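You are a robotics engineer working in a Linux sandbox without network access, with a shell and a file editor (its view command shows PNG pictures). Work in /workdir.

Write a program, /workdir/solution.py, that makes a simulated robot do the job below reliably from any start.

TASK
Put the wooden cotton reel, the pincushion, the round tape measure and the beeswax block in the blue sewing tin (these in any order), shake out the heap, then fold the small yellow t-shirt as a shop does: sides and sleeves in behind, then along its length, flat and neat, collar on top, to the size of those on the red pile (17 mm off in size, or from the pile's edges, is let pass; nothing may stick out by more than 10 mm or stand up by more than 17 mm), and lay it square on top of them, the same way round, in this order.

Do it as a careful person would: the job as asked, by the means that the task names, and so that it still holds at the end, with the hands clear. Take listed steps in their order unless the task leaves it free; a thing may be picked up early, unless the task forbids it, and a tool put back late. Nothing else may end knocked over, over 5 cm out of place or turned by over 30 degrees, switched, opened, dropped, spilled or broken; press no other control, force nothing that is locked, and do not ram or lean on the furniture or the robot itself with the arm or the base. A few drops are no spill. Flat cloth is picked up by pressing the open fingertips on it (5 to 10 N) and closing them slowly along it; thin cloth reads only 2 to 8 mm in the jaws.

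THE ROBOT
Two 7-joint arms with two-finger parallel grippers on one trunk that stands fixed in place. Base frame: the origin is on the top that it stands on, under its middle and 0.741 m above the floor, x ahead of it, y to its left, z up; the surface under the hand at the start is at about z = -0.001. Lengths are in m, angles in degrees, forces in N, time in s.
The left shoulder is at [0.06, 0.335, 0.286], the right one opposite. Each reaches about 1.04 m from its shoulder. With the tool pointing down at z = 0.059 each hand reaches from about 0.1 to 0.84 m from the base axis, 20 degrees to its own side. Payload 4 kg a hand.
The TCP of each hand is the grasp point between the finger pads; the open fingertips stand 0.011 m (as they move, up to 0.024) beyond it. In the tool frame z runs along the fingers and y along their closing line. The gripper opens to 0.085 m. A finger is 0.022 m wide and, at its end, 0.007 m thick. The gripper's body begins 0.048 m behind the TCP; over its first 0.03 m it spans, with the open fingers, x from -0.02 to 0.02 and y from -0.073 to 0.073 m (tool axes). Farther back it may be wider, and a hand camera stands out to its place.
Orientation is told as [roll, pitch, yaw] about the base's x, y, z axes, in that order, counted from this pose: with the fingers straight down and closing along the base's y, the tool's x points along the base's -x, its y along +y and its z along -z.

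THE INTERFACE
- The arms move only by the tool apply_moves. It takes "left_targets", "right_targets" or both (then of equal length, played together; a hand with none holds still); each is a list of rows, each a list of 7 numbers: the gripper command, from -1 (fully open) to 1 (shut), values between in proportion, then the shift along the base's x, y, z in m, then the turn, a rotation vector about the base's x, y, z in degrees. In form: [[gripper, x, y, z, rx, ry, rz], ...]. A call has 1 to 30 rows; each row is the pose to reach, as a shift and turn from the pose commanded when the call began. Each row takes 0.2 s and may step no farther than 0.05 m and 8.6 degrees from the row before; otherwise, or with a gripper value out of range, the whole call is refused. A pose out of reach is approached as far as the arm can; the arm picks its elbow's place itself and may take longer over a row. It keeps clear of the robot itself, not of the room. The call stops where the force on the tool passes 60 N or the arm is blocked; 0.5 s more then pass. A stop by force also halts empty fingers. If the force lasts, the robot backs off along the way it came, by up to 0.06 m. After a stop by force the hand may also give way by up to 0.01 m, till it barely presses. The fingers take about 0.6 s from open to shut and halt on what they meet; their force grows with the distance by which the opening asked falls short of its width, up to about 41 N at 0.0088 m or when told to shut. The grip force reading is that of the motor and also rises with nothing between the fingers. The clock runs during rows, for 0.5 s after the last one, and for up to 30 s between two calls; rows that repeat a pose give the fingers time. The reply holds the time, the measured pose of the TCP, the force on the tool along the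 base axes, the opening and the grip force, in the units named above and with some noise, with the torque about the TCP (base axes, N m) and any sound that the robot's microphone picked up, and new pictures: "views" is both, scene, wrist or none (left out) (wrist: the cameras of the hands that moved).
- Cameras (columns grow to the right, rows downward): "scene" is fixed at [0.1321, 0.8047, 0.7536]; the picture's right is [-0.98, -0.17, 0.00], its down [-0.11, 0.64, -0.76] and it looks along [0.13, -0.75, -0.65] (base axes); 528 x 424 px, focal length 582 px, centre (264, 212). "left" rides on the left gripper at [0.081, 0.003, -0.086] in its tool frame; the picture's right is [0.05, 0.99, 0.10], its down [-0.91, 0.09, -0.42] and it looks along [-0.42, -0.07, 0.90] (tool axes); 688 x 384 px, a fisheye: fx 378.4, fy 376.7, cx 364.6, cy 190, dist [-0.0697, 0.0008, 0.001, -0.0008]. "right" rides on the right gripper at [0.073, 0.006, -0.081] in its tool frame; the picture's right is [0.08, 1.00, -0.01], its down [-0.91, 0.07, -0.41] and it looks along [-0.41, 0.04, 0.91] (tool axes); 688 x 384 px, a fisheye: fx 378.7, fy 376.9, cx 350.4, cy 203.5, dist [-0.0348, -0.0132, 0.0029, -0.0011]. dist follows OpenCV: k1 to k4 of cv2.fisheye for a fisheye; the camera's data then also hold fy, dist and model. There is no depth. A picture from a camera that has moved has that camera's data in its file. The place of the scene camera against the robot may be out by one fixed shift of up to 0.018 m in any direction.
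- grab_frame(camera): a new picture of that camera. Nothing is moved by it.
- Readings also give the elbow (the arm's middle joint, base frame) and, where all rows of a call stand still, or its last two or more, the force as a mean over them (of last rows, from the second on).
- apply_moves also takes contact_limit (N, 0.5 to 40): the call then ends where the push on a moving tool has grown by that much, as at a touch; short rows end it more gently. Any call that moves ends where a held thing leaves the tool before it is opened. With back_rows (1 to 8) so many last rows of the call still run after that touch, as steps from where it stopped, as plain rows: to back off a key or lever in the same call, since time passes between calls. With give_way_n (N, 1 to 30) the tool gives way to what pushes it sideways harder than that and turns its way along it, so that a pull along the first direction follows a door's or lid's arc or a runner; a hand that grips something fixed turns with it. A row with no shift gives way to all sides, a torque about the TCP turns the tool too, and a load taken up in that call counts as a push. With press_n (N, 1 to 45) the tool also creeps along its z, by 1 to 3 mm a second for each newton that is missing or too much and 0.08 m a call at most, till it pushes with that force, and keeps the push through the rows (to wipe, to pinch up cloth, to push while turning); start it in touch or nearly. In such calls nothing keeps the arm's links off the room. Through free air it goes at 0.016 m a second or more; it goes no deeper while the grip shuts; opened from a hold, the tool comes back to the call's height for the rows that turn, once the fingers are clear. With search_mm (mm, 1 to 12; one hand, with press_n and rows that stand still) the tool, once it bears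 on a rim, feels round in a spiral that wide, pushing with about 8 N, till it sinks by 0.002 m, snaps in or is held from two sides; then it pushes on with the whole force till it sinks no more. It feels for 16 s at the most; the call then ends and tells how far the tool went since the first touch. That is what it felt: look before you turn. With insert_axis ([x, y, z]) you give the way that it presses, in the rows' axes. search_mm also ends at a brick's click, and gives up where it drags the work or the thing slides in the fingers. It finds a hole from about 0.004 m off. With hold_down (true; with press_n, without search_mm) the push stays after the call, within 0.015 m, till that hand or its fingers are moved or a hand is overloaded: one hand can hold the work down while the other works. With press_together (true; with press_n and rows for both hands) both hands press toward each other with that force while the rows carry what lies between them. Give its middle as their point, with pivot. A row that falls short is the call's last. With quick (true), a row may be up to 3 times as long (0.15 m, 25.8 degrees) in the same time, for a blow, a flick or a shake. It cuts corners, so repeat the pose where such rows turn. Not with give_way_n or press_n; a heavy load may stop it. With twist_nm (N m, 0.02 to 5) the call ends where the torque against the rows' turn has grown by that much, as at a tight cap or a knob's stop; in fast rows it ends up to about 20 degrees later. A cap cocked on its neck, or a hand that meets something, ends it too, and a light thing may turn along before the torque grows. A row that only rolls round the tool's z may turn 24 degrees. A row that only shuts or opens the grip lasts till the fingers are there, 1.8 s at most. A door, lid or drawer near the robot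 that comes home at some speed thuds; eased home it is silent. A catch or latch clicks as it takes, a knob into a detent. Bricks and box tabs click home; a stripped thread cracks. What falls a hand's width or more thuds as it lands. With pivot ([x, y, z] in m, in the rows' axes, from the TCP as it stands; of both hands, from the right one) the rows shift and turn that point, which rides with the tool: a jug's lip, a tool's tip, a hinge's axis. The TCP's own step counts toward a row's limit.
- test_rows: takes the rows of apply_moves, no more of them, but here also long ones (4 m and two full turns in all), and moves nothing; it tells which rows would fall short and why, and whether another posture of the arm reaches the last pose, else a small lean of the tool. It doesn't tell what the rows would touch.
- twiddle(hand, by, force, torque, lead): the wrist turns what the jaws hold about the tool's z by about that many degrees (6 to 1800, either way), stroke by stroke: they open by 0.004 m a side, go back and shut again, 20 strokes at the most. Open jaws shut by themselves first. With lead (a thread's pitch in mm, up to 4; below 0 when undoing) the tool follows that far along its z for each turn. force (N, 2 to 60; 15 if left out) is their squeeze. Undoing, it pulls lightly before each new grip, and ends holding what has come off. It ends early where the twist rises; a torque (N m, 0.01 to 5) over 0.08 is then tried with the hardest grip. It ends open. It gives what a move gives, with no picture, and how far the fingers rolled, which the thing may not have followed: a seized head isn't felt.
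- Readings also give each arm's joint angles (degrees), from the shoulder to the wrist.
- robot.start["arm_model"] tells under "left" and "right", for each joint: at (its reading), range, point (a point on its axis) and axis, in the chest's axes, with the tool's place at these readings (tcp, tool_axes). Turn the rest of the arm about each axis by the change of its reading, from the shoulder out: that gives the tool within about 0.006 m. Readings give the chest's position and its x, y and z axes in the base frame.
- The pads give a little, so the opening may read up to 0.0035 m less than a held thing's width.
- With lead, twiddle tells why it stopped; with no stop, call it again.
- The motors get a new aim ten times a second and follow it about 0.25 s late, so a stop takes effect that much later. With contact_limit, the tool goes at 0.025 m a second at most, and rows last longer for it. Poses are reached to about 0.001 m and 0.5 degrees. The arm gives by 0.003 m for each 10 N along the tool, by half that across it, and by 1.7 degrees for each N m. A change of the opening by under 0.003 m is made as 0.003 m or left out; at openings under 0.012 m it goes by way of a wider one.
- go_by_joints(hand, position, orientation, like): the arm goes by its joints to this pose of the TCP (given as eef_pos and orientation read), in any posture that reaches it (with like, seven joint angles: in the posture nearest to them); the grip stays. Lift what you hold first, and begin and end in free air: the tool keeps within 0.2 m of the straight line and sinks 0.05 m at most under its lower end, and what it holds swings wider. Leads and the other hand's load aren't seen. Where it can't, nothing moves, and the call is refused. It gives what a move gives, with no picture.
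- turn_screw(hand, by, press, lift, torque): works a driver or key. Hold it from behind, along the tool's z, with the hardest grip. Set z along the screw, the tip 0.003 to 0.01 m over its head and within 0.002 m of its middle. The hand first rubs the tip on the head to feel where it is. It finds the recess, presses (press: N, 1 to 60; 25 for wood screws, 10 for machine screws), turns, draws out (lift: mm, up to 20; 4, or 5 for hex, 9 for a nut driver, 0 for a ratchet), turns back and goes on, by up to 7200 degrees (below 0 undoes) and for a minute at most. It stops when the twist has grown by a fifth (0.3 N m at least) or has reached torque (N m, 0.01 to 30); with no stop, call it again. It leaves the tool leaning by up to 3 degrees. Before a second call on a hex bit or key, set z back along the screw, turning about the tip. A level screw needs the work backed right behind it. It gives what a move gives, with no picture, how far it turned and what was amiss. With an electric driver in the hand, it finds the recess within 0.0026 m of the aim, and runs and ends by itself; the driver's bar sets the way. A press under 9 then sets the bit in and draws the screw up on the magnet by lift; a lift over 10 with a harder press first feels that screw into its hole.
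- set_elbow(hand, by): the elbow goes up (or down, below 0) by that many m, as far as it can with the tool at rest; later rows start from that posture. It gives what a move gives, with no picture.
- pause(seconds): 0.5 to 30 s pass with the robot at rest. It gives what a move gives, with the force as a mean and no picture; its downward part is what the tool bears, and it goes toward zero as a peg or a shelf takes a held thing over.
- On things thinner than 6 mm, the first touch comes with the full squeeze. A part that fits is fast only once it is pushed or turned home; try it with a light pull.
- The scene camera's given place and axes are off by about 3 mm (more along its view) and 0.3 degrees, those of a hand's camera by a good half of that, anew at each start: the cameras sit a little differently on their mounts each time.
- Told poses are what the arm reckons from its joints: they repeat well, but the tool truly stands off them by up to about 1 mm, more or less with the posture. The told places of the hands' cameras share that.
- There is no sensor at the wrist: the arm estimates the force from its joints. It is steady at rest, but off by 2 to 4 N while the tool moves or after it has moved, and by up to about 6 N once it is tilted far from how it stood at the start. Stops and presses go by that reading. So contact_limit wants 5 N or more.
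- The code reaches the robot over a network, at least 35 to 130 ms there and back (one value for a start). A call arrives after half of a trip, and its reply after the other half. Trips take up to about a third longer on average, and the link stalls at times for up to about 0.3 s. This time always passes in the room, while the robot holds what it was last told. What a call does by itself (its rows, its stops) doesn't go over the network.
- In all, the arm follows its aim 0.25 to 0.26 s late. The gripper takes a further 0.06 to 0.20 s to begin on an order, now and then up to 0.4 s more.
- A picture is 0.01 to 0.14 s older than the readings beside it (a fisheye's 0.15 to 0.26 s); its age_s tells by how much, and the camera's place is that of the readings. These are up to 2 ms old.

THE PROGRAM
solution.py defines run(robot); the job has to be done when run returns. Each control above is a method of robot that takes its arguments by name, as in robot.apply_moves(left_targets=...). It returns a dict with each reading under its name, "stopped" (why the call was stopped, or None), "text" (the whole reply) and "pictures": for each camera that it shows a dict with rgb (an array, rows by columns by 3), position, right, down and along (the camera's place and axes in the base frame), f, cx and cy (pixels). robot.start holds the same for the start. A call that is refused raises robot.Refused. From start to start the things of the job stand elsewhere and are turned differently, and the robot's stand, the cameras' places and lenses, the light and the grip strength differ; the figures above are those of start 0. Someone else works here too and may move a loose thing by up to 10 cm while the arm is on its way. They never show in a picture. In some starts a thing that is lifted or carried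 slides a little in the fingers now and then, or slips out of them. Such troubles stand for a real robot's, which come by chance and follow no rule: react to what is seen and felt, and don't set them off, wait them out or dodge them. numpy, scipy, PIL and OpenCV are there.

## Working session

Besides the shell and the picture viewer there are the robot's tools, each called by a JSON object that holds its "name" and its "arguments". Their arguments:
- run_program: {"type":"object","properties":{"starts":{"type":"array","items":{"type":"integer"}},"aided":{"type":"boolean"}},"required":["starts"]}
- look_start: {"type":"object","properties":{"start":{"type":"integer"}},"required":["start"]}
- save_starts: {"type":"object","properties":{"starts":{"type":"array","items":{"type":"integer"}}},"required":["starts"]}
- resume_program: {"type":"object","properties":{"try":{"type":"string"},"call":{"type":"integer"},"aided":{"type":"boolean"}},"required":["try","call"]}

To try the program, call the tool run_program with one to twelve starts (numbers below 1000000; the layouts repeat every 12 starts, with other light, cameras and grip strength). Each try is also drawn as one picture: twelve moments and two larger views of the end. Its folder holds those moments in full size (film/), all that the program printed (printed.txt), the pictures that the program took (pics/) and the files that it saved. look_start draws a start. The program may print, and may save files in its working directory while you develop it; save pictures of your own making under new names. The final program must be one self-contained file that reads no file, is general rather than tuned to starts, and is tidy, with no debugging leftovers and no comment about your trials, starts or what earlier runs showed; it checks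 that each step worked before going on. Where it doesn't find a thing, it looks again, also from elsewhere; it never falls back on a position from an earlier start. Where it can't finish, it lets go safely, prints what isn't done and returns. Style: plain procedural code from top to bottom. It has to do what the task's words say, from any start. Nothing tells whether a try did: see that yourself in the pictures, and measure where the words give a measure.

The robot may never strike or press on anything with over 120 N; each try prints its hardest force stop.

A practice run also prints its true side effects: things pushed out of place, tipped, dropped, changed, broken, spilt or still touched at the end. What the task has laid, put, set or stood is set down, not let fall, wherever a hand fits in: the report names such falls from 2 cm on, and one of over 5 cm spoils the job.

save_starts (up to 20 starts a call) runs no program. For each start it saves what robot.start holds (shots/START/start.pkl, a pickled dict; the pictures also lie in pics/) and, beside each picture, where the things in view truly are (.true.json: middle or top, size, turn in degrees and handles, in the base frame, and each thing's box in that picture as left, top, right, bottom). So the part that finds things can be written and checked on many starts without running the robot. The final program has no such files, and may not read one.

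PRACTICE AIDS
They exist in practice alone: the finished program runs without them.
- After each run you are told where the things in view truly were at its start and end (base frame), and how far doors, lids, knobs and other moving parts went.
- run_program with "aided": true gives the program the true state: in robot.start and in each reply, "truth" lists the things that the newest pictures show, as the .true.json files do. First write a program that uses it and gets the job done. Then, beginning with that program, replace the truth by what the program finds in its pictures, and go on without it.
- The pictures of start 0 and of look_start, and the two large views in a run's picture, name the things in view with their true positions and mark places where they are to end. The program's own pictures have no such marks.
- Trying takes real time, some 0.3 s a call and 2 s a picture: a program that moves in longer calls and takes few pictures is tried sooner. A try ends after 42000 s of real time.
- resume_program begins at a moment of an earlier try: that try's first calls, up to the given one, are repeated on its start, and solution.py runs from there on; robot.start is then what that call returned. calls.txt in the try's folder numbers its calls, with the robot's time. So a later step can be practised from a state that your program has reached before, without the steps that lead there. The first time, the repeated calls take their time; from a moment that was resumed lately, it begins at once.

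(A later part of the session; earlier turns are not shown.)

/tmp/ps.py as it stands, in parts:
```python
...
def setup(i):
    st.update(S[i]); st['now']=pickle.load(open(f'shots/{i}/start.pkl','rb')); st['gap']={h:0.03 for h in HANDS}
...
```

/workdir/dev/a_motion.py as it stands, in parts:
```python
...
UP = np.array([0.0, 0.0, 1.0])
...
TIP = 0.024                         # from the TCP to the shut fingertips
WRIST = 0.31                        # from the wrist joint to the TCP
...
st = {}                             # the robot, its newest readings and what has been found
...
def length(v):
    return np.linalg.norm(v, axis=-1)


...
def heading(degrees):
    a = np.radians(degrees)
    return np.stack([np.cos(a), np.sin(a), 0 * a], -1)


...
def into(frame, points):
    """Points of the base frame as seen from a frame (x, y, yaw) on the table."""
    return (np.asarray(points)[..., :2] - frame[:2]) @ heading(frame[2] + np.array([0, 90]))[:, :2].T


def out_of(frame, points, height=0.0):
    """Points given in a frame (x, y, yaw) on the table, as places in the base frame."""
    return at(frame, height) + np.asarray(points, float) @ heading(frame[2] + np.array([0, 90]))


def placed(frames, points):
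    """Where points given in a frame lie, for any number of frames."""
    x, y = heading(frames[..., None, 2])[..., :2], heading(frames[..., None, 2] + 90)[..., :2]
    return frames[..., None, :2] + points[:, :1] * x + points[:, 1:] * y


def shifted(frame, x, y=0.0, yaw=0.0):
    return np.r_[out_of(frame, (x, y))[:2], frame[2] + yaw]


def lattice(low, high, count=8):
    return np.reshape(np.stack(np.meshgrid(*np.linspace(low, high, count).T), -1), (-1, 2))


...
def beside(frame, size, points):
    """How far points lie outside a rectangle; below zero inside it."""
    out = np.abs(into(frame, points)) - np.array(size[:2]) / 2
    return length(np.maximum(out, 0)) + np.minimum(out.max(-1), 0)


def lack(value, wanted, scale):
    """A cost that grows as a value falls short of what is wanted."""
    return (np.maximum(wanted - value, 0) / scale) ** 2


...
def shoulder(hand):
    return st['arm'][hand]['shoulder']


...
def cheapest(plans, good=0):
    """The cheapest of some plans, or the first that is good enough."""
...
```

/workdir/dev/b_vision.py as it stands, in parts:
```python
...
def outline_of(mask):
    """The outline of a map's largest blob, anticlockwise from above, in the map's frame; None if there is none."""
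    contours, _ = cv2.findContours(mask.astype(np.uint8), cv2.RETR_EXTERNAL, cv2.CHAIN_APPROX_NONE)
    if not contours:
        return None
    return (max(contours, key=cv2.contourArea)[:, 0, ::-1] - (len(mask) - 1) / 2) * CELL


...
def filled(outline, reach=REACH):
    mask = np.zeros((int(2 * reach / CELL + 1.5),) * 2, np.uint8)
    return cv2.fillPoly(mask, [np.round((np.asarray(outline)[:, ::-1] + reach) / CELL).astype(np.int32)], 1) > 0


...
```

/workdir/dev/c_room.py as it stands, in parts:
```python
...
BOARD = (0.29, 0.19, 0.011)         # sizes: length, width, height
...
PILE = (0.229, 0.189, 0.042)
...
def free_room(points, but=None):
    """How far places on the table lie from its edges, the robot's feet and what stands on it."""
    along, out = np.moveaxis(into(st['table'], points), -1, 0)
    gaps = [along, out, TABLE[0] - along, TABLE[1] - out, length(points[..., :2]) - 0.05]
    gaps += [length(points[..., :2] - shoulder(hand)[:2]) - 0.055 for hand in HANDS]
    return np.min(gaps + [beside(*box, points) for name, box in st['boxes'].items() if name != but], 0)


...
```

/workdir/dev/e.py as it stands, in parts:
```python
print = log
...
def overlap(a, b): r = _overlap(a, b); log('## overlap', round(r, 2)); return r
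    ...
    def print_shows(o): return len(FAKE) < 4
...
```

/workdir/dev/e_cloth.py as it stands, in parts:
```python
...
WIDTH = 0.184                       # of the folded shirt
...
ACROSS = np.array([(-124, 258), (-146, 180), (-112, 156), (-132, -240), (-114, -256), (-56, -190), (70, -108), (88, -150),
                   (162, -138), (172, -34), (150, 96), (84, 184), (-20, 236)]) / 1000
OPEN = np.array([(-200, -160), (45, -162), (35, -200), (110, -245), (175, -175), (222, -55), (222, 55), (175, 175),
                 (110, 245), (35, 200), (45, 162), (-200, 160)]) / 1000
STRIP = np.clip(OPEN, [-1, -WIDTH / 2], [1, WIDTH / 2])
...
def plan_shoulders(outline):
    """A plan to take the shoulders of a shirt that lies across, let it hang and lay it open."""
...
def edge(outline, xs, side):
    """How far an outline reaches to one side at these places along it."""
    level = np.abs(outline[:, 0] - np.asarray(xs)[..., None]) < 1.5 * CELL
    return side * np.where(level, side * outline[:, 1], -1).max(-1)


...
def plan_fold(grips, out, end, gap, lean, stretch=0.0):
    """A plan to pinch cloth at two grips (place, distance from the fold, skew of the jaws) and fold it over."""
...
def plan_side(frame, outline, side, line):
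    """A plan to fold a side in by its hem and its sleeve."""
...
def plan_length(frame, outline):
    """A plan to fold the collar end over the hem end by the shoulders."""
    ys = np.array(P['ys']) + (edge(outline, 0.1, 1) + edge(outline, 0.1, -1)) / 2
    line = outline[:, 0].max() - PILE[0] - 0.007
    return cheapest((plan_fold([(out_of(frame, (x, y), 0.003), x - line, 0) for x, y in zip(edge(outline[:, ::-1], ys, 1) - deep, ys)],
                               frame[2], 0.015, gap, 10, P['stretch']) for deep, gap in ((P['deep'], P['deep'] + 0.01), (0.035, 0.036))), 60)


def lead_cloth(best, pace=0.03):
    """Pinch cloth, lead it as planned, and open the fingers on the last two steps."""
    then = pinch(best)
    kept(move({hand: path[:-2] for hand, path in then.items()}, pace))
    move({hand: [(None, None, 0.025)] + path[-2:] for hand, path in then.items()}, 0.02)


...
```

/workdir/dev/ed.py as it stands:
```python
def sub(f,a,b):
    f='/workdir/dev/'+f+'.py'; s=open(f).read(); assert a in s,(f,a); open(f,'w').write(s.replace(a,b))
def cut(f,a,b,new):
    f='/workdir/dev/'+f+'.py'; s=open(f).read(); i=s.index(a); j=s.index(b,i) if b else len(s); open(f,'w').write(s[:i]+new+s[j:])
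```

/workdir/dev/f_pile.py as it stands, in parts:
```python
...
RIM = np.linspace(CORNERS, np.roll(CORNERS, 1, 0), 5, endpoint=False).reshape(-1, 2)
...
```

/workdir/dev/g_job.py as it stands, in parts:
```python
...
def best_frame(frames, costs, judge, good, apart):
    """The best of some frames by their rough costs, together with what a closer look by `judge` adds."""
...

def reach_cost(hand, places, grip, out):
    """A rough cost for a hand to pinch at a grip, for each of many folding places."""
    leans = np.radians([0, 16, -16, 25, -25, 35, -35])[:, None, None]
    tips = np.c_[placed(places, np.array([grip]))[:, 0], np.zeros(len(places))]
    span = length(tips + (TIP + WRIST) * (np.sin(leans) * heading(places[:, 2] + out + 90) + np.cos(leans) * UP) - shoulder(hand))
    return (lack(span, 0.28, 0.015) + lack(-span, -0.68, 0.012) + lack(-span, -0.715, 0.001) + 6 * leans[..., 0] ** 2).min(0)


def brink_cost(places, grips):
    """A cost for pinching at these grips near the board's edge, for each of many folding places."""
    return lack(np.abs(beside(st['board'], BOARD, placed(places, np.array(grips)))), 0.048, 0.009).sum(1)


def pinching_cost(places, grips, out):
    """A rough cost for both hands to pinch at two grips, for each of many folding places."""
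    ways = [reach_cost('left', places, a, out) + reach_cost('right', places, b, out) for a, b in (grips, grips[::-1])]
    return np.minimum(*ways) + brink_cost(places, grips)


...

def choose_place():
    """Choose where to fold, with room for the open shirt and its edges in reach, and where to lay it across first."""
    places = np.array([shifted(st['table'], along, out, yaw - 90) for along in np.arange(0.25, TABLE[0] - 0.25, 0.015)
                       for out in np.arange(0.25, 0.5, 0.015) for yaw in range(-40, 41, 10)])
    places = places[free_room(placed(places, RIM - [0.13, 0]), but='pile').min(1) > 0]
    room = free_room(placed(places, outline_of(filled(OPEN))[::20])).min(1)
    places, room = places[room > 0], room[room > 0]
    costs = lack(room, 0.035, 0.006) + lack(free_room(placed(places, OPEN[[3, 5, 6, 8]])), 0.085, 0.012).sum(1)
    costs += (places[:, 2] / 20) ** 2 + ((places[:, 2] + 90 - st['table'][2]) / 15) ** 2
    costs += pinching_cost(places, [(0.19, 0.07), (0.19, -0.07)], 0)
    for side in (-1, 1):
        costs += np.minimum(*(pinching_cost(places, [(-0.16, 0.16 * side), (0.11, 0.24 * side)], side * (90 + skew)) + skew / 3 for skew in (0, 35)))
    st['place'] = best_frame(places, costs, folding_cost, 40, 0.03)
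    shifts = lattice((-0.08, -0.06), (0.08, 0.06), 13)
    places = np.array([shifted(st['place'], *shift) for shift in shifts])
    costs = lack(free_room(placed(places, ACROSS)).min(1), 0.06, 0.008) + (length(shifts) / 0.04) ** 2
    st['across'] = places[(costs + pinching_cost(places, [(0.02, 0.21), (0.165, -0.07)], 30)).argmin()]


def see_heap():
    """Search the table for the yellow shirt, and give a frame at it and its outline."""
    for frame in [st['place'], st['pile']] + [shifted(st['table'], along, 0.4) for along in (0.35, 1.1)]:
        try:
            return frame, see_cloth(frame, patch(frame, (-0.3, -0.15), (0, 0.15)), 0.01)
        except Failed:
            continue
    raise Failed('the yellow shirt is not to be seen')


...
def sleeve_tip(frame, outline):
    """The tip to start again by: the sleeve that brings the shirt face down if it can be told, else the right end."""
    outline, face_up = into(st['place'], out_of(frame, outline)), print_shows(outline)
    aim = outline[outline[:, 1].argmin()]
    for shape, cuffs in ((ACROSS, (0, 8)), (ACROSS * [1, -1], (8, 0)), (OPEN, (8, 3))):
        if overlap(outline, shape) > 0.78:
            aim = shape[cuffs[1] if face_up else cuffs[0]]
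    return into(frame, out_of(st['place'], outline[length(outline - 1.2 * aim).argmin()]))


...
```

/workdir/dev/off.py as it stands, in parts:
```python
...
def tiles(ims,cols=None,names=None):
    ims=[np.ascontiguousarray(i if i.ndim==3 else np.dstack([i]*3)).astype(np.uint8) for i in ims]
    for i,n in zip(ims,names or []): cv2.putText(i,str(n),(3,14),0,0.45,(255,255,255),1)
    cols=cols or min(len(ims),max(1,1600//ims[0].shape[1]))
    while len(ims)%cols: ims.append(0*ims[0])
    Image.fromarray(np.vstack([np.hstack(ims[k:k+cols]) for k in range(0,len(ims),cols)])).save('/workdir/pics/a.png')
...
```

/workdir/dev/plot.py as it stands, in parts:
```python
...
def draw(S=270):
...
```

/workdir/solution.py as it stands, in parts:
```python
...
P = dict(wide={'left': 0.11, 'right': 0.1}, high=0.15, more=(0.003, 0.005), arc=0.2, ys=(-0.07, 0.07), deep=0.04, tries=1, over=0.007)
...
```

```bash
cd /workdir && cat dev/z_dev.py dev/z_exp.py dev/e.py dev/fake.py dev/off.py dev/mk.py; cat /tmp/a.py /tmp/ps.py /tmp/pl.py; cat dev/sum.sh dev/l.sh dev/sc.py dev/res.py
```

```text
# ======== development harness
import builtins, pickle, time, traceback
np.set_printoptions(precision=3, suppress=True, linewidth=200)
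DEV = dict(n=0, shots=[], log=[], t0=time.time(), cpu=time.process_time())
def log(*a):
    with open('out.txt', 'a') as f: builtins.print(*a, file=f)
def keep():
    DEV.setdefault('states', {})[DEV['n']] = pickle.dumps({k: v for k, v in st.items() if k not in ('robot', 'now', 'arm')})
def command(name, **arguments):
    t = time.time(); t0 = st['now']['t']; cpu = time.process_time() - DEV['cpu']
    r = st['now'] = getattr(st['robot'], name)(**arguments)
    DEV['n'] += 1; DEV['cpu'] = time.process_time()
    hands = [h for h in HANDS if h + '_targets' in arguments or arguments.get('hand') == h]
    s = f"[{DEV['n']}] {name[:5]} {time.time()-t:.0f}s t {r['t']} +{r['t']-t0:.1f}" + (f' cpu {cpu:.1f}' if cpu > 0.5 else '')
    for h in hands: s += f" | {h[0]} {pose(h)[0]} lean {np.degrees(np.arccos(min(1,-pose(h)[1][2,2]))):.0f} gap {r[h+'_finger_gap']} F {r[h+'_ft_force']} q {[round(x) for x in r[h+'_joint angles']]}"
    log(s)
    for l in r['text'].split('\n'):
        if l and not l.startswith(('t:', 'left_', 'right_', 'chest', 'left joints allow', 'right joints allow', 'truth', 'hardest', 'stops so')): log('    !!', l[:200])
    return r
def snap(*cams, tag=''):
    for c in cams:
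        r = st['robot'].grab_frame(camera=c)
        DEV['n'] += 1
        DEV['shots'].append(dict(r['pictures'][c], cam=c, tag=tag, call=DEV['n'], truth=r.get('truth'), gap=dict(st['gap']), reading={k: v for k, v in st['now'].items() if k not in ('pictures', 'text', 'truth')}))
        tr = [x for x in r.get('truth') or [] if 'yellow' in x['name']]
        if tr: DEV['shirt'] = tr[0]
        log(f"[{DEV['n']}] snap#{len(DEV['shots'])-1} {c} {tag}", *[f"top {x['top_z']} open {x['lies_open']} own {x['own_corners']} neck {x['neck']}" for x in tr[:1] if c == cams[-1]])
    return DEV['shots'][-1]
def look(hand):
    p = snap(hand); p['hidden'] = robot_in(p, hand); return p
_view = view
def view(points, *args, **options):
    ps = _view(points, *args, **options)
    for p in ps: p.update(group=DEV['n'], mid=points.mean(0), level=max(0.008, points[0, 2] - st['table_z']))
    return ps
def dev_finish():
    pickle.dump(DEV['shots'], open('shots.pkl', 'wb'))
    pickle.dump({k: v for k, v in st.items() if k not in ('robot', 'now')}, open('st.pkl', 'wb'))
    log('real total', round(time.time() - DEV['t0']))
def run(robot):
    st.update(robot=robot, now=robot.start, boxes={})
    st['gap'] = {h: (0.0 if jaw(h) < 0.02 else jaw(h)) for h in HANDS}
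    read_arms(robot.start if 'arm_model' in robot.start else ARM0)
    read_cameras(robot.start if robot.start['t'] == 0 else {'pictures': {h: snap(h) for h in HANDS}})
    try: main()
    except Exception: log(traceback.format_exc())
    finally: dev_finish()
def why(best):
    for hand, q in best['q'].items():
        b = arm_balls(hand, q); o = arm_balls(OTHER[hand], best['q'][OTHER[hand]]) if OTHER[hand] in best['q'] else arm_balls(OTHER[hand], joints(OTHER[hand]))[:5]
        miss = length(kinematics(hand, q)[0] - [p for p, _ in best['path'][hand]])
        for k, (s, g, og, jr) in enumerate(zip(strain(hand, q, miss < 0.002, o), room_gap(b), ball_gap(b, o), joint_room(hand, q))):
            if s > 8: log(f'why {hand[0]}{k}/{len(q)} s {s:.0f} room {g:.3f} other {og:.3f} joint {jr:.0f} miss {miss[k]:.3f}', q[k].round().astype(int), best['path'][hand][k][0])
def layout(i, zt):
    global A
    st.update(table=np.array(LAY[i][0]), table_z=zt); A = st['table'][2] - 90
    st['boxes'] = {k.replace('folded red t-shirt', 'pile'): (np.array(f), s) for k, (f, s) in LAY[i][1].items() if k not in ('mending board', 'blue sewing tin')}
    st['board'] = np.array(LAY[i][1]['mending board'][0]); st['tin'] = np.array(LAY[i][1]['blue sewing tin'][0]) + [0, 0, 90]
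def T(u, v, h=0): return out_of(st['table'], (u, v), h)
def go(hand, p, axes, slack=0):
    begin(plan({hand: [(p, axes, slack)]}, True))
def own(i):
    s = DEV['shirt']; return np.array((s['own_corners'] + [s['neck']])[i])
def true_things(frame=None):
    st.setdefault('things', {})
    for p in view(patch(st['board'], (-0.15, -0.1), (0.15, 0.1), 0.02) if frame is None else patch(frame, (-0.1, -0.1), (0.1, 0.1), 0.02), heights=(0.33, 0.42), most=1):
        for t in p['truth']:
            for name in SIZES:
                if name in t['name']: st['things'][name] = np.r_[t['centre'][:2], t['yaw']]
            if t['name'] == 'blue sewing tin': st['tin'] = np.r_[t['centre'][:2], t['yaw'] + 90]
            if t['name'] == 'mending board': st['board'] = np.r_[t['centre'][:2], t['yaw']]
def observe(target, balls):
    eyes = np.array([T(u, v, h) for u in np.arange(0.3, 0.8, 0.05) for v in np.arange(0.2, 0.8, 0.05) for h in (0.15, 0.22, 0.3)])
    d = target - eyes
    axes = np.array([tool(bearing(x), np.degrees(np.arccos(-unit(x)[2])) + 12, bearing(x)) for x in d])
    q, there = postures('right', eyes, axes, 0)
    cost = strain('right', q, there, balls) + 20 * np.abs(length(d) - 0.3) + BARRED * (ball_gap(arm_balls('right', q)[:, 6:], balls) < 0.04)
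    cost += np.abs(q - joints('right')).max(1) / 40
    for i in np.argsort(cost)[:12]:
        if go_to_posture('right', q[i]): log('cost observer', cost[i], into(st['table'], eyes[i])); break
def measure(pile, hand='left', top=0.06):
    ps = view(patch(pile, (-0.16, -0.15), (0.16, 0.15), top), heights=(0.42, 0.5), most=1); hand = ps[0]['cam']
    tip, axes = pose(hand)
    ways = [plan({hand: [(tip, axes, 0), (tip + d * axes[:, 1], axes, 0)]}) for d in (0.1, -0.1)]
    move({hand: cheapest(ways)['path'][hand][1:]}, rest=1); ps.append(look(hand))
    for p in ps: p.update(group=-DEV['n'], mid=at(pile), level=top)
    return ps
print = log
def traced(name, show=lambda r: ''):
    f = globals()[name]
    def g(*a, **k):
        r = f(*a, **k); log('##', name, 'call', DEV['n'], show(r)); keep(); return r
    globals()[name] = g
_begin = begin
def begin(best):
    if best['cost'] > 40: log('cost', round(best['cost']), traceback.extract_stack()[-4].name); why(best)
    try: _begin(best)
    except Failed: log('goal', {h: (q[0], best['path'][h][0][0]) for h, q in best['q'].items()}, [joints(h) for h in HANDS]); raise
_overlap = overlap
def overlap(a, b): r = _overlap(a, b); log('## overlap', round(r, 2)); return r
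def finish_measure():
    with contextlib.suppress(Exception): measure(st['pile'])
def main():
    st['table_z'] = -0.004
    variants()
    try: job()
    finally: finish_measure()
def variants():
    n = which()[0]; P['wide']['left'] = (0.11, 0.12, 0.13)[n % 3];  log('## variant', P, which())
if 'DRY' in globals():
    SEEN = pickle.load(open('/workdir/dev/seen.pkl', 'rb'))
    def survey():
        n, zt = which(); st.update(SEEN[n % 12]); feel_table(); st['table_z'] = zt
    def see_things(): see_tin(st['board']); st['things'] = {}
    def fill_tin(): see_things()
    def see_tin(near): view(patch(near, (-0.14, -0.11), (0.14, 0.11), 0.02), (0.36, 0.42), enough=0.9)
    def locate(*a): return None
    def see_pile(): view(patch(st['pile'], (-0.14, -0.12), (0.14, 0.12), PILE[2]), (0.4, 0.48))
    FAKE = [0, np.array([[-50, 50], [-50, -50], [60, 0]]) / 1000, ACROSS, OPEN, np.clip(OPEN, [-1, -0.092], 1), np.clip(OPEN, [-1, -0.092], [1, 0.092]), CORNERS, CORNERS + [0, 0.012], 1, 1]
    def print_shows(o): return len(FAKE) < 4
    def see_cloth(frame, points, height=0.004, heights=(0.42, 0.52, 0.6), rounds=3):
        if len(FAKE) == 10: FAKE[0] = into(frame, out_of(np.r_[st['heap'], st['table'][2] - 65], [(0.125, 0), (0, 0.08), (-0.09, 0.04), (-0.09, -0.04), (0, -0.08)]))
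        if len(FAKE) < 3: FAKE[0] = into(frame, out_of(st['pile'], CORNERS)); FAKE.append(1)
        if rounds == 1 and heights[0] > 0.4: view(points, heights); return outline_of(filled(np.array([(0.018, 0), (-0.2, 0.08), (-0.2, -0.08)])))
        view(points, heights, enough=0.95); return outline_of(filled(FAKE.pop(0)))
    def release(): raise RuntimeError('release')
traced('survey', lambda r: (st['table'], st['table_z'])); traced('fill_tin'); traced('see_pile', lambda r: st['pile']); traced('choose_place', lambda r: (into(st['table'], st['place']), st['place'][2] - st['table'][2] + 90, into(st['place'], st['across'])))
traced('move_tin', lambda r: st['tin']); traced('spread'); traced('see_packet', lambda r: (r[0], r[1].min(0), r[1].max(0), round(miss(r[0]), 3))); traced('best_route', lambda r: st.update(route=r))
traced('see_cloth'); traced('see_things', lambda r: np.array(list(st['things'].values())).ravel())
"""kinematic dry run: fake.py start [run folder with shots.pkl for the truth]"""
import sys,pickle,os,json,numpy as np
from scipy.spatial.transform import Rotation
G={'DRY':True}
exec(compile(open('/workdir/solution.py').read(),'/workdir/solution.py','exec'),G)
class Robot:
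    class Refused(Exception): pass
    def __init__(s,n,reading=None,truth=None):
        s.start=pickle.load(open(f'/workdir/shots/{n}/start.pkl','rb'))
        if reading: s.start.update(reading)
        s.r=dict(s.start); s.truth=truth or json.load(open(f'/workdir/shots/{n}/pics/000_scene.true.json'))['things']
    def out(s,h,q,dt=0):
        p,R,_,_=G['kinematics'](h,q); p=p-G['TIP']*R[:,2]; s.r=dict(s.r); s.r.update({h+'_eef_pos':p.round(4).tolist(),h+'_orientation':Rotation.from_matrix(R@G['tool'](180).T).as_euler('xyz',degrees=True).tolist(),h+'_joint angles':list(q),'text':'','t':round(s.r['t']+dt,1)}); return s.r
    def go_by_joints(s,hand,position,orientation,like): return s.out(hand,np.array(like),4)
    def apply_moves(s,**kw):
        for h in G['HANDS']:
            if h+'_targets' in kw:
                q=np.array(s.r[h+'_joint angles']); p,R,_,_=G['kinematics'](h,q); p=p-G['TIP']*R[:,2]; n=len(kw[h+'_targets']); assert n<=30
                last=np.zeros(7); k=3 if kw.get('quick') else 1
                for row in kw[h+'_targets']:
                    assert np.linalg.norm(np.array(row[1:4])-last[1:4])<=0.05*k; last=np.array(row)
                    A=Rotation.from_rotvec(row[4:],degrees=True).as_matrix()@R; q=G['settle'](h,q,p+row[1:4]+G['TIP']*A[:,2],A)[0]
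                s.out(h,q); s.r[h+'_finger_gap']=round(max(0.003,(1-row[0])/2*0.085),4)
        s.r['t']=round(s.r['t']+0.2*n+0.7,1)
        return s.r
    def pause(s,seconds): return s.r
    def grab_frame(s,camera): return dict(pictures=s.start['pictures'],truth=s.truth)
if __name__=='__main__':
    reading=truth=None
    if len(sys.argv)>2:
        sh=pickle.load(open(f'/workdir/runs/{sys.argv[2]}/shots.pkl','rb'))[int(sys.argv[3])]; reading,truth=sh['reading'],sh['truth']
    D='/tmp/dry'+sys.argv[1]; os.makedirs(D,exist_ok=True); os.chdir(D); open('out.txt','w').close()
    G['DRY']=True
    G['run'](Robot(int(sys.argv[1]),reading,truth)); print(open('out.txt').read().splitlines()[-2][:150])
"""offline access to the solution's functions"""
import sys,pickle,glob,os,json
from PIL import Image
for _f in ('a_motion','b_vision','c_room','d_things','e_cloth','f_pile','g_job','y_params'):
    if os.path.exists(f'/workdir/dev/{_f}.py'): exec(compile(open(f'/workdir/dev/{_f}.py').read(),f'/workdir/dev/{_f}.py','exec'))
np.set_printoptions(precision=3,suppress=True,linewidth=200)
_s=pickle.load(open('/workdir/shots/0/start.pkl','rb')); read_arms(_s)
def folder(r): return sorted(glob.glob('/workdir/runs/'+r.replace('.','_start')) or glob.glob(f'/workdir/runs/{r}*'))[-1]
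def load(r):
    d=folder(r); s=pickle.load(open(d+'/st.pkl','rb')); s.pop('arm',None); st.update(s)
    sh=pickle.load(open(d+'/shots.pkl','rb'))
    for p in sh:
        if p['cam']!='scene' and 'hidden' not in p:
            use(p); p['hidden']=robot_in(p,p['cam'])
    return sh
def use(p):
    st['now']=p['reading']; st['gap']=p.get('gap') or {h:jaw(h) for h in HANDS}
def tiles(ims,cols=None,names=None):
    ims=[np.ascontiguousarray(i if i.ndim==3 else np.dstack([i]*3)).astype(np.uint8) for i in ims]
    for i,n in zip(ims,names or []): cv2.putText(i,str(n),(3,14),0,0.45,(255,255,255),1)
    cols=cols or min(len(ims),max(1,1600//ims[0].shape[1]))
    while len(ims)%cols: ims.append(0*ims[0])
    Image.fromarray(np.vstack([np.hstack(ims[k:k+cols]) for k in range(0,len(ims),cols)])).save('/workdir/pics/a.png')
def rgb_map(ps,frame,reach,h):
    return np.dstack([from_above(ps,lambda p:p['rgb'][...,i],frame,reach,h)[0] for i in range(3)]).astype(np.uint8)
def cloth_at(sh,call,frame,h=0.004,back=6):
    ps=[p for p in sh if call-back<=p['call']<=call]; use(ps[-1]); st['cloth'],known=cloth_map(ps,frame,h); return outline_of(st['cloth'])
_src=open('/workdir/dev/z_dev.py').read(); exec(_src[_src.index('def why'):]); log=print
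import re
def groups_of(r):
    sh=load(r); groups=[]; cur=[]
    for l in open(folder(r)+'/out.txt'):
        if ' apply ' in l or l.startswith('## see_pile'): cur=[]
        m=re.search(r'snap#(\d+)',l)
        if m: cur.append(sh[int(m[1])])
        if l.startswith('## see_cloth') and cur: groups.append(cur); cur=[]
    return groups
def shirt(ps): return [x for p in ps for x in p['truth'] or [] if 'yellow' in x['name']][0]
import sys,pickle,glob,json,numpy as np,os
keys={}
if os.path.exists('dev/keys.pkl'): keys=pickle.load(open('dev/keys.pkl','rb'))
for f in glob.glob('shots/*/start.pkl'):
    n=int(f.split('/')[1])
    if n in [v[0] for v in keys.values()]: continue
    s=pickle.load(open(f,'rb'))
    zt=[t['foot_top_z'][0] for c in ('scene','left','right') for t in json.load(open(f'shots/{n}/pics/000_{c}.true.json'))['things'] if t['name']=='mending board'][0]
    keys[tuple(s['left_eef_pos'][:2])]=(n,zt)
pickle.dump(keys,open('dev/keys.pkl','wb'))
L=pickle.load(open('dev/layouts.pkl','rb'))
lay={i:([float(x) for x in B]+[float(a+90)],{k:(t['centre'][:2]+[t['yaw']],t['size'][:2]+[t['foot_top_z'][1]-T['mending board']['foot_top_z'][0]]) for k,t in T.items() if k in('mending board','blue sewing tin','dark willow basket','wicker basket','folded red t-shirt')}) for i,(a,B,u,v,T) in L.items()}
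src=''.join(open(f).read() for f in sys.argv[1:])
src+=f"\nKEYS={keys!r}\nLAY={lay!r}\ndef which():\n    p=np.array(st['robot'].start['left_eef_pos'][:2]); return KEYS[min(KEYS,key=lambda k:np.abs(p-k).sum())]\n"
s=pickle.load(open('shots/0/start.pkl','rb'))
src+=f"ARM0={ {k:s[k] for k in ('arm_model','chest position')}!r}\n"
open('solution.py','w').write(src); compile(src,'s','exec')
__name__='x'; exec(open('/tmp/ps.py').read())
_f=folding_cost
def folding_cost(p):
    c=_f(p); print('   ',into(st['table'],p),p[2]-st['table'][2]+90,np.round(c),end=''); return c
for i in map(int,sys.argv[1:]):
    setup(i); choose_place(); p=st['place']; b=plan_shoulders(outline_of(filled(ACROSS)))
    print('\n',i,into(st['table'],p),p[2]-st['table'][2]+90,into(p,st['across']),'sh',round(b['cost']),[into(st['across'],x[2][0]) for x in b['path'].values()] if i==0 else '',np.array([beside(st['board'],BOARD,x[2][0]) for x in b['path'].values()]),beside(st['board'],BOARD,out_of(p,[(.11,.24),(.11,-.24),(.19,.07),(.19,-.07)])))
exec(open('/workdir/dev/off.py').read())
import time, multiprocessing as mp
S=pickle.load(open('dev/seen.pkl','rb'))
def setup(i):
    st.update(S[i]); st['now']=pickle.load(open(f'shots/{i}/start.pkl','rb')); st['gap']={h:0.03 for h in HANDS}
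def costs(a):
    i,f=a; setup(i); st['place']=f; ac,op=outline_of(filled(ACROSS)),outline_of(filled(OPEN)); strip=outline_of(filled(np.clip(OPEN,[-1,-.095],[1,.095])))
    return [plan_shoulders(ac)['cost'],plan_side(f,op,-1,-.094)['cost'],plan_side(f,op,1,.094)['cost'],plan_length(f,strip)['cost']]
if __name__=='__main__':
  for i in map(int,sys.argv[1:]):
    setup(i); t=time.time()
    F=np.array([shifted(st['table'],u,v,y-90) for u in np.arange(0.3,1.2,0.03) for v in np.arange(0.24,0.5,0.025) for y in range(-60,61,15)])
    rim=np.vstack([outline_of(filled(x))[::20] for x in (OPEN,ACROSS)])
    room=free_room(placed(F,rim)).min(1); F=F[room>0.008]; room=room[room>0.008]
    d=np.array([length(F[:,:2]-shoulder(h)[:2]) for h in HANDS]); k=np.argsort(d.max(0)+0.002*np.abs(wrap(F[:,2]))*(i!=4))[:40]
    with mp.Pool(2) as p: C=np.array(p.map(costs,[(i,f) for f in F[k]]))
    print('L',i,len(F),'cands',round(time.time()-t),'s')
    for j in np.argsort(np.minimum(C,1000).sum(1))[:9]: print('  ',into(st['table'],F[k[j]]),round(F[k[j],2]-st['table'][2]+90),'base',F[k[j]].round(2),'room',room[k[j]].round(3),C[j].round())
__name__='x'; exec(open('/tmp/ps.py').read()); exec(open('dev/plot.py').read().split('\n',1)[1])
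ims=[]
II=[int(x) for x in sys.argv[1:]] or range(12)
for i in II:
    setup(i); t=[time.time()]; choose_place(); t+=[time.time()]; goal=parking_place((np.r_[st['heap'],0],(.2,.2))); t+=[time.time()]; c=plan_tin(goal)['cost']
    st['boxes']['tin']=(goal,TIN); g=np.array([-.093,0]); fr=best_route(shifted(st['place'],-0.13,0,180),g); b=dict(plan_transfer(g,fr),frames=fr); t+=[time.time()]; st['route']=b['frames']
    print(i,into(st['table'],st['place']),round(st['place'][2]-st['table'][2]+90),'tin',round(c),'drag',list(b['path']),round(b['cost']),g[1].round(3),'room',free_room(placed(b['frames'],footprint(PILE)),'pile').min().round(3),np.diff(t).round()); ims.append(draw())
tiles(ims,4,II)
#!/bin/bash
for d in $(ls -d runs/$1_start* | sort -V); do f=$d/out.txt; echo -n "${d##*start}: "; grep -E "^## variant" $f | sed 's/.*} //' | tr '\n' ' ';  grep -E "^## survey" $f | sed 's/.*float64(//; s/\(.......\).*/\1/' | tr '\n' ' '; grep -E "^cost|^[A-Za-z.]*Error|Failed:|Starting|line .* in |^## overlap|^real" $f | sed 's/|.*//; s/ *File.*py", line [0-9]* *, in//; s/## overlap/ov/; s/Starting again with the shirt/AGAIN/' | grep -vE "^ (run|main|job|g)$" | tr '\n' ';' | cut -c1-${2:-330}; done
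#!/bin/bash
# l.sh run.start from to
awk -v a=$2 -v b=$3 '/^\[/{n=substr($1,2)+0} n>=a&&n<=b' runs/${1%%.*}_start${1##*.}/out.txt | grep -vE "snap|go_by|^why" | sed -E 's/ q \[[^]]*\]//g; s/ apply [0-9]+s t [0-9.]+//; s/ +/ /g; s/lean //g' | cut -c1-170
"""sc.py reach scale cN run.start[:i,j] : maps at each see_cloth"""
exec(open('/workdir/dev/off.py').read())
import re
reach,scale=float(sys.argv[1]),float(sys.argv[2]); ims=[];names=[];cols=None; dflt=''
for a in sys.argv[3:]:
    if a.startswith('c'): cols=int(a[1:]); continue
    if a.startswith(':'): dflt=a[1:]; continue
    r,_,ix=a.partition(':'); ix=ix or dflt; sh=load(r); groups=[]; cur=[]
    for l in open(folder(r)+'/out.txt'):
        if ' apply ' in l or l.startswith('## see_pile'): cur=[]
        m=re.search(r'snap#(\d+)',l)
        if m: cur.append(sh[int(m[1])])
        if l.startswith('## see_cloth') and cur: groups.append(cur); cur=[]
    for i in ([int(x) for x in ix.split(',')] if ix else range(len(groups))):
        if i>=len(groups) or -i>len(groups): ims.append(None); names.append(''); continue
        ps=groups[i]; lv=ps[0].get('level',0.008); fr=st['pile'].copy() if lv>0.04 else st['place'].copy()
        o=outline_of(cv2.morphologyEx((from_above(ps,yellowness,fr,0.5,lv)[0]>0.25).astype(np.uint8),cv2.MORPH_OPEN,disc(5)))
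        if o is not None and lv<0.04: fr[:2]=out_of(fr,(o.min(0)+o.max(0))/2)[:2]
        CELL=0.002/scale; im=np.ascontiguousarray(rgb_map(ps,fr,reach,lv)[::-1,::-1]); n=len(im); px=lambda p:((reach-into(fr,p)[:,::-1])/CELL).astype(np.int32)
        for k in np.arange(0,2*reach,0.05): cv2.line(im,(int(k/CELL),n-6),(int(k/CELL),n),(255,255,255),1)
        if lv>0.04: cv2.polylines(im,[px(out_of(fr,CORNERS))],1,(255,255,255))
        for t in [x for p in ps for x in p['truth'] or [] if 'yellow' in x['name']][:1]:
            for c in px(t['own_corners']+[t['neck']]): cv2.circle(im,tuple(c.tolist()),2,(255,0,0),-1)
            cv2.putText(im,f"{t['top_z']-st['table_z']-0.042*(lv>0.04):.3f} {t['lies_open']}",(3,n-10),0,0.4,(255,255,255),1)
        CELL=0.002; ims.append(im); names.append(f'{r}:{i} c{ps[-1]["call"]}')
z=0*next(i for i in ims if i is not None)
tiles([z if i is None else i for i in ims],cols,names)
"""res.py RUN...: observer pictures, top view with the pile's edges, and stereo height map"""
exec(open('/workdir/dev/off.py').read())
ims=[];names=[]
def stereo(ms,pile,lo=0.036):
    global CELL
    CELL=0.00125; hs=lo+np.arange(0,0.074,0.002); cost=[]; rgbs=[]
    for h in hs:
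        m=[rgb_map([p],pile,0.16,h).astype(np.float32) for p in ms]; rgbs.append((m[0]+m[1])/2)
        g=[np.log(x+20) for x in m]; g=[cv2.GaussianBlur(x,(0,0),0.7)-cv2.GaussianBlur(x,(0,0),4) for x in g]
        B=lambda x:cv2.GaussianBlur(x.sum(2),(0,0),4)
        cost.append(B(g[0]*g[1])/np.sqrt(B(g[0]**2)*B(g[1]**2)+1e-12))
    k=ndimage.gaussian_filter(np.array(cost),(0.5,1.6,1.6)).argmax(0); H=hs[k]-lo-0.006
    im=rgb_map(ms,pile,0.16,lo+0.02)
    y=yellowness({'rgb':im})>0.22; o=outline_of(y); y=filled(o,0.16)
    hm=np.ascontiguousarray(cv2.applyColorMap(np.clip(H/0.05*255,0,255).astype(np.uint8),cv2.COLORMAP_JET)[...,::-1]*y[...,None])
    for a in (im,hm): cv2.rectangle(a,(128-76,128-92),(128+76,128+92),(255,255,255),1)
    CELL=0.002
    return im[::-1,::-1],hm[::-1,::-1],o,np.percentile(H[cv2.erode(y.astype(np.uint8),disc(8))>0],[50,90,99.7])
if __name__=='__main__':
  for r in sys.argv[1:]:
    sh=load(r); pile=st['pile'].copy()
    ms=[p for p in sh if (p.get('group') or 0)<0]
    for k in range(0,len(ms),2):
        im,hm,o,H=stereo(ms[k:k+2],pile)
        print(r,'extent',o.min(0),o.max(0),'H med/90/max',H,[round(t['top_z']-st['table_z']-0.042,3) for t in ms[k]['truth'] or [] if 'yellow' in t['name']])
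        ims+=[im,hm]; names+=[r,'']
  tiles(ims,6,names)
```

```bash
cd /workdir && python3 - <<'E'
exec(open('dev/ed.py').read())
cut('g_job',"    shifts = lattice((-0.08, -0.06)","def see_heap","""    shifts = lattice((-0.08, -0.06), (0.08, 0.06), 13)
    places = np.array([shifted(st['place'], *shift) for shift in shifts])
    costs = lack(free_room(placed(places, ACROSS)).min(1), 0.06, 0.008) + (length(shifts) / 0.03) ** 2
    st['across'] = best_frame(places, costs + pinching_cost(places, [(-0.034, 0.231), (0.162, -0.021)], 30), opening_cost, 30, 0.025)


""")
sub('g_job',"def choose_place():","""def opening_cost(across):
    st['across'] = across
    return plan_shoulders(outline_of(filled(ACROSS)))['cost']


def choose_place():""")
sub('g_job',"""    outline, face_up = into(st['place'], out_of(frame, outline)), print_shows(outline)
    aim = outline[outline[:, 1].argmin()]
    for shape, cuffs in ((ACROSS, (0, 8)), (ACROSS * [1, -1], (8, 0)), (OPEN, (8, 3))):
        if overlap(outline, shape) > 0.78:
            aim = shape[cuffs[1] if face_up else cuffs[0]]
    return into(frame, out_of(st['place'], outline[length(outline - 1.2 * aim).argmin()]))
""","""    places, face_up = out_of(frame, outline), int(print_shows(outline))
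    for where, shape, cuffs in (('across', ACROSS, (0, 8)), ('across', ACROSS * [1, -1], (8, 0)), ('place', OPEN, (8, 3))):
        if overlap(into(st[where], places), shape) > 0.78:
            return outline[length(into(st[where], places) - 1.2 * shape[cuffs[face_up]]).argmin()]
    return outline[into(st['place'], places)[:, 1].argmin()]
""")
E
export OMP_NUM_THREADS=1; (python3 /tmp/a.py 4 7 > /tmp/o1 &  python3 /tmp/a.py 9 11 3 > /tmp/o2; wait); cat /tmp/o1 /tmp/o2; cat dev/plot.py
```

```text
    [0.67 0.25] 0.0 6097.0    [0.655 0.31 ] 0.0 4049.0    [0.655 0.28 ] 0.0 4086.0    [0.625 0.34 ] -10.0 5045.0    [0.64 0.34] 0.0 4065.0    [0.7  0.25] 10.0 4074.0    [0.595 0.355] -10.0 5081.0    [0.685 0.31 ] 10.0 4039.0    [0.685 0.28 ] 10.0 4065.0    [0.625 0.31 ] -10.0 4029.0    [0.625 0.295] 0.0 4022.0    [0.67 0.34] 10.0 4055.0    [0.625 0.265] 0.0 7074.0
 4 [0.655 0.31 ] 0.0 [ 0.08 -0.03] sh 13  [0.099 0.103] [0.139 0.051 0.051 0.052]
    [0.595 0.295] 10.0 39.0
 7 [0.595 0.295] 10.0 [0.053 0.   ] sh 20  [0.054 0.078] [0.053 0.134 0.063 0.048]
    [0.55  0.385] 10.0 39.0
 9 [0.55  0.385] 10.0 [0.08 0.02] sh 27  [0.077 0.004] [ 0.062  0.127 -0.043 -0.038]
    [0.595 0.295] -10.0 27.0
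 11 [0.595 0.295] -10.0 [0.053 0.03 ] sh 8  [0.116 0.089] [0.092 0.098 0.085 0.04 ]
    [0.655 0.31 ] 0.0 18.0
 3 [0.655 0.31 ] 0.0 [-0.067 -0.05 ] sh 1  [ 0.053 -0.028] [0.098 0.092 0.073 0.067]
exec(open('/workdir/dev/off.py').read())
def draw(S=270):
    im=np.full((int(.8*S)+1,int(1.45*S)+1,3),60,np.uint8)
    px=lambda p:((into(st['table'],p)*[-1,1]+[1.45,0])*S).astype(np.int32)
    box=lambda f,s,c:cv2.polylines(im,[px(out_of(f,np.array([(1,1),(-1,1),(-1,-1),(1,-1)])*s[:2]/2))],1,c)
    for f in st.get('route',[])[::6]: box(f,PILE,(150,150,0))
    for k,(f,s) in st['boxes'].items(): box(f,s,(90,140,255) if k=='tin' else (255,255,255))
    box(st['board'],BOARD,(200,80,120)); box(st['pile'],PILE,(255,0,0))
    if 'place' in st: box(st['place'],(.41,.36),(255,255,0))
    for p in (shoulder('left'),shoulder('right'),np.zeros(3)): cv2.circle(im,tuple(px(p).tolist()),int(.055*S),(255,255,255),-1)
    return np.pad(im,((2,2),(2,2),(0,0)))
if __name__=='__main__':
    ims=[]
    for f in sys.argv[1:]: st.pop('route',0); st.update(pickle.load(open(f,'rb'))); ims.append(draw())
    tiles(ims,names=[f[-12:] for f in sys.argv[1:]])
```

```bash
cd /workdir && cat > /tmp/ps2.py <<'E'
__name__='x'; exec(open('/tmp/ps.py').read()); __name__='__main__'
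def costs(a):
    i,f=a; setup(i); st['place']=f; op=outline_of(filled(OPEN))
    c=plan_length(shifted(f,0.012),outline_of(filled(STRIP)))['cost']
    if c>1000: return [c,1000,1000]
    return [c]+[plan_side(f,op,s,s*WIDTH/2)['cost'] for s in (-1,1)]
i=4; setup(i); t=time.time()
F=np.array([shifted(st['table'],u,v,y-90) for u in np.arange(0.3,1.2,0.025) for v in np.arange(0.22,0.5,0.025) for y in range(-70,71,14)])
room=free_room(placed(F,outline_of(filled(OPEN))[::20])).min(1); F=F[room>0.006]; room=room[room>0.006]
rough=pinching_cost(F, [(0.19, 0.07), (0.19, -0.07)], 0)-brink_cost(F,[(0.19, 0.07), (0.19, -0.07)])
for side in (-1, 1):
    g=[(-0.16, 0.16 * side), (0.11, 0.24 * side)]
    rough+=np.minimum(*(pinching_cost(F, g, side * (90 + skew))-brink_cost(F,g) for skew in (0, 35)))
k=np.argsort(rough)[:70]; print(len(F))
with mp.Pool(2) as p: C=np.array(p.map(costs,[(i,f) for f in F[k]]))
print('L',i,len(F),'cands',round(time.time()-t),'s')
for j in np.argsort(np.minimum(C,1000).sum(1))[:16]: print('  ',into(st['table'],F[k[j]]),round(F[k[j],2]-st['table'][2]+90),'rough',rough[k[j]].round(),'room',room[k[j]].round(3),C[j].round(), free_room(placed(F[k[j]], RIM - [0.13, 0]), but='pile').min().round(3))
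exec(open('dev/plot.py').read().split('\n',1)[1].split('if __name__')[0]); tiles([draw(500)])
E
export OMP_NUM_THREADS=1; time python3 /tmp/ps2.py
```

```text
189
L 4 189 cands 231 s
   [0.625 0.32 ] 14 rough 17354.0 room 0.056 [  12. 3046.   12.] 0.024
   [0.625 0.295] 14 rough 17848.0 room 0.068 [  14. 3063.   11.] 0.048
   [0.675 0.32 ] 14 rough 6672.0 room 0.016 [  10. 3047.   18.] 0.023
   [0.65  0.295] 0 rough 1018.0 room 0.011 [  15. 3050.   13.] 0.061
   [0.65 0.32] 14 rough 11386.0 room 0.04 [  12. 2032.   19.] 0.019
   [0.6   0.295] 14 rough 25147.0 room 0.068 [  18. 2055.   13.] 0.057
   [0.6  0.32] 14 rough 24577.0 room 0.049 [  11. 2042.   20.] 0.035
   [0.675 0.295] 28 rough 24213.0 room 0.027 [  18. 3048.   14.] 0.052
   [0.675 0.32 ] 28 rough 23306.0 room 0.01 [  14. 2046.   19.] 0.029
   [0.6   0.345] 0 rough 6391.0 room 0.049 [  18. 3035.   15.] 0.011
   [0.625 0.345] 14 rough 17059.0 room 0.032 [  16. 3044.   18.] 0.001
   [0.6  0.32] 0 rough 6519.0 room 0.054 [  23. 3038.   12.] 0.035
   [0.7   0.295] 28 rough 17096.0 room 0.011 [  17. 2037.   24.] 0.045
   [0.675 0.27 ] 28 rough 25363.0 room 0.035 [  25. 3048.   16.] 0.075
   [0.575 0.345] 0 rough 11060.0 room 0.036 [  26. 3069.   16.] 0.011
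   [0.625 0.27 ] 14 rough 18549.0 room 0.043 [  31. 3087.   11.] 0.072
real	3m50.833s
user	6m52.846s
sys	0m0.131s
```

View /workdir/pics/a.png

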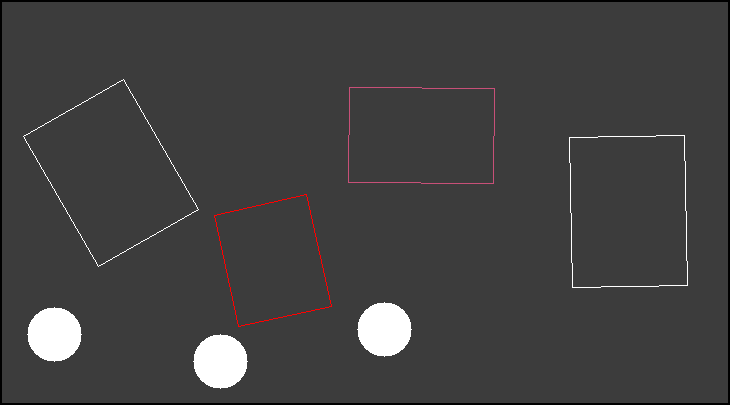

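```bash
cd /workdir && cat > /tmp/ps3.py <<'E'
__name__='x'; exec(open('/tmp/ps.py').read()); __name__='__main__'
setup(4); op=outline_of(filled(OPEN))
def side(frame,skew,deep=0.024,side=-1,outline=op):
    line=side*WIDTH/2
    sleeve = np.arange(0.03, 0.14, 0.004)
    cuff = sleeve[(ndimage.uniform_filter1d(side * edge(outline, sleeve, side), 7) + P['high'] * sleeve).argmax()]
    def grip(x, deep, more, skew=0):
        y = edge(outline, x, side) - side * deep
        return out_of(frame, (x, y)), side * (y - line) + more, side * skew
    return plan_fold([grip(-0.16 - skew / 4000, 0.024, P['more'][0], skew), grip(cuff, deep, P['more'][1])], frame[2] + 90 * side, 0.012, 0.04, 30)
def one(a):
    u,v,y=a; f=shifted(st['table'],u,v,y-90); st['place']=f
    return [free_room(placed(f,op[::20])).min()*1000, plan_length(shifted(f,0.012),outline_of(filled(STRIP)))['cost']]+[side(f,k)['cost'] for k in (0,35,60,80)]
A=[(.64,.31,0),(.625,.295,0),(.62,.3,-10),(.63,.27,-10),(.64,.25,-20),(.62,.28,-20),(.655,.265,-30),(.64,.25,-30),(.67,.28,-40),(.66,.25,-40)]
with mp.Pool(2) as p:
    for a,c in zip(A,p.map(one,A)): print(a,np.round(c))
E
export OMP_NUM_THREADS=1; time python3 /tmp/ps3.py
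```

```text
(0.64, 0.31, 0) [  17.   14. 3068. 3063. 2053. 4069.]
(0.625, 0.295, 0) [  35. 2022. 2039. 2045. 3080.   33.]
(0.62, 0.3, -10) [  14. 3030. 3062. 4071. 3068.   17.]
(0.63, 0.27, -10) [  10. 3038. 3060. 3052. 4052.    6.]
(0.64, 0.25, -20) [   4. 3078. 3041.   45.    8.    6.]
(0.62, 0.28, -20) [  -0. 3064. 3054. 3061.   38.   32.]
(0.655, 0.265, -30) [   8. 3041. 2020.   38.    4.    4.]
(0.64, 0.25, -30) [  11. 5070. 3076.   12.    8.    8.]
(0.67, 0.28, -40) [   4. 4046.    9.    8.    4.    5.]
(0.66, 0.25, -40) [   5. 5072.    4.    2.    3.    3.]
real	0m42.955s
user	1m13.970s
sys	0m1.622s
```

```bash
cd /workdir && python3 - <<'E'
exec(open('dev/ed.py').read())
cut('g_job',"def reach_cost(","def folding_cost",'''def reach_cost(hand, places, x, y, *outs):
    """A rough cost for a hand to pinch at a spot, best with the first of these bearings, for each of many folding places."""
    leans, outs = np.radians([0, 16, -16, 25, -25, 35, -35])[:, None, None, None], np.array(outs)[:, None]
    tips = np.c_[placed(places, np.array([(x, y)]))[:, 0], np.zeros(len(places))]
    span = length(tips + (TIP + WRIST) * (np.sin(leans) * heading(places[:, 2] + outs + 90) + np.cos(leans) * UP) - shoulder(hand))
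    costs = lack(span, 0.28, 0.015) + lack(-span, -0.68, 0.012) + lack(-span, -0.712, 0.001) + 6 * leans[..., 0] ** 2
    return (costs + np.abs(outs - outs[0]) / 3).min((0, 1)) + lack(np.abs(beside(st['board'], BOARD, tips)), 0.048, 0.009)


def pinching_cost(places, first, second):
    """The same for both hands at two spots."""
    return np.minimum(*(reach_cost('left', places, *a) + reach_cost('right', places, *b) for a, b in ((first, second), (second, first))))


''')
cut('g_job',"    costs += pinching_cost(places, [(0.19","    st['place'] = best_frame",'''    costs += pinching_cost(places, (0.2, 0.07, 0, 35), (0.2, -0.07, 0, -35))
    for side in (-1, 1):
        costs += pinching_cost(places, (-0.16, 0.16 * side, 90 * side, 125 * side, 170 * side), (0.11, 0.24 * side, 90 * side))
''')
sub('g_job',"pinching_cost(places, [(-0.034, 0.231), (0.162, -0.021)], 30)","pinching_cost(places, (-0.034, 0.231, 65), (0.162, -0.021, 10))")
cut('e_cloth',"    def grip(x, deep, more, skew=0):","def lead_cloth",'''    hem = np.median(edge(outline[:, ::-1], side * np.linspace(0.1, 0.13, 5), -1))

    def grip(x, deep, more, skew=0):
        y = edge(outline, max(x, hem + 0.035), side) - side * deep
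        return out_of(frame, (x, y)), side * (y - line) + more, side * skew

    return cheapest((plan_fold([grip(hem + 0.04 - skew / 4000, 0.024, P['more'][0], skew), grip(cuff, deep, P['more'][1])], frame[2] + 90 * side, 0.012, 0.04, 30)
                     for skew, deep in ((0, 0.024), (35, 0.024), (0, 0.045), (80, 0.024), (35, 0.06))), 60)


def plan_length(frame, outline):
    """A plan to fold the collar end over the hem end by the shoulders."""
    ys = np.array(P['ys']) + (edge(outline, 0.1, 1) + edge(outline, 0.1, -1)) / 2
    xs, line = edge(outline[:, ::-1], ys, 1), outline[:, 0].max() - PILE[0] - 0.007
    return cheapest((plan_fold([(out_of(frame, (x, y), 0.003), x - line, skew) for x, y, skew in zip(xs - deep, ys, skews)],
                               frame[2], 0.015, gap, 10, P['stretch'])
                     for skews in ((0, 0), (0, 35), (-35, 0)) for deep, gap in ((P['deep'], P['deep'] + 0.01), (0.035, 0.036))), 60)


''')
E
sed -i 's/if i==0 else/if 0 else/; s/for x in b\[.path.\].values()\] if 0 else ..,/for x in b["path"].values()] if 0 else [round(bearing(x)-p[2]) for x in b["shifts"].values()],/' /tmp/a.py
export OMP_NUM_THREADS=1; time (python3 /tmp/a.py 4 7 0 1 2 > /tmp/o1 &  python3 /tmp/a.py 9 11 3 5 6 8 10 > /tmp/o2; wait); cat /tmp/o1 /tmp/o2
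```

```text
    [0.625 0.325] 0.0 3188.0    [0.655 0.31 ] 10.0 4090.0    [0.67 0.28] 10.0 65.0    [0.64  0.295] 0.0 71.0
 4 [0.67 0.28] 10.0 [0.053 0.01 ] sh 10 [74, 8] [0.154 0.105] [0.169 0.045 0.068 0.091]
    [0.595 0.295] 10.0 39.0
 7 [0.595 0.295] 10.0 [0.053 0.   ] sh 20 [74, 8] [0.054 0.078] [0.053 0.134 0.063 0.048]
    [0.61  0.295] 0.0 37.0
 0 [0.61  0.295] 0.0 [ 0.027 -0.02 ] sh 5 [74, 8] [0.098 0.061] [0.132 0.058 0.058 0.064]
    [0.67  0.355] 10.0 38.0
 1 [0.67  0.355] 10.0 [ 0.04 -0.03] sh 7 [74, 8] [0.202 0.05 ] [ 0.228 -0.042  0.073  0.036]
    [0.61 0.31] 10.0 23.0
 2 [0.61 0.31] 10.0 [0.04 0.01] sh 5 [74, 8] [0.08  0.048] [0.081 0.109 0.035 0.037]
    [0.565 0.295] 10.0 20.0
 9 [0.565 0.295] 10.0 [0.027 0.03 ] sh 11 [74, 8] [0.084 0.042] [0.055 0.134 0.048 0.039]
    [0.58  0.295] -10.0 26.0
 11 [0.58  0.295] -10.0 [0.053 0.04 ] sh 9 [74, 8] [0.111 0.09 ] [0.08  0.112 0.082 0.038]
    [0.655 0.31 ] 0.0 18.0
 3 [0.655 0.31 ] 0.0 [0.053 0.03 ] sh 3 [74, 8] [0.122 0.095] [0.098 0.092 0.073 0.067]
    [0.61 0.31] 0.0 16.0
 5 [0.61 0.31] 0.0 [0.027 0.   ] sh 1 [74, 8] [0.097 0.048] [0.098 0.091 0.055 0.046]
    [0.55 0.31] 10.0 13.0
 6 [0.55 0.31] 10.0 [0.027 0.03 ] sh 2 [74, 8] [0.147 0.06 ] [0.106 0.077 0.078 0.042]
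    [0.595 0.31 ] 10.0 10.0
 8 [0.595 0.31 ] 10.0 [0.08 0.01] sh 6 [74, 8] [0.091 0.105] [0.108 0.076 0.033 0.072]
    [0.625 0.31 ] 10.0 16.0
 10 [0.625 0.31 ] 10.0 [0.053 0.   ] sh 1 [74, 8] [0.125 0.098] [0.141 0.048 0.066 0.077]
real	0m56.721s
user	1m23.395s
sys	0m0.212s
```

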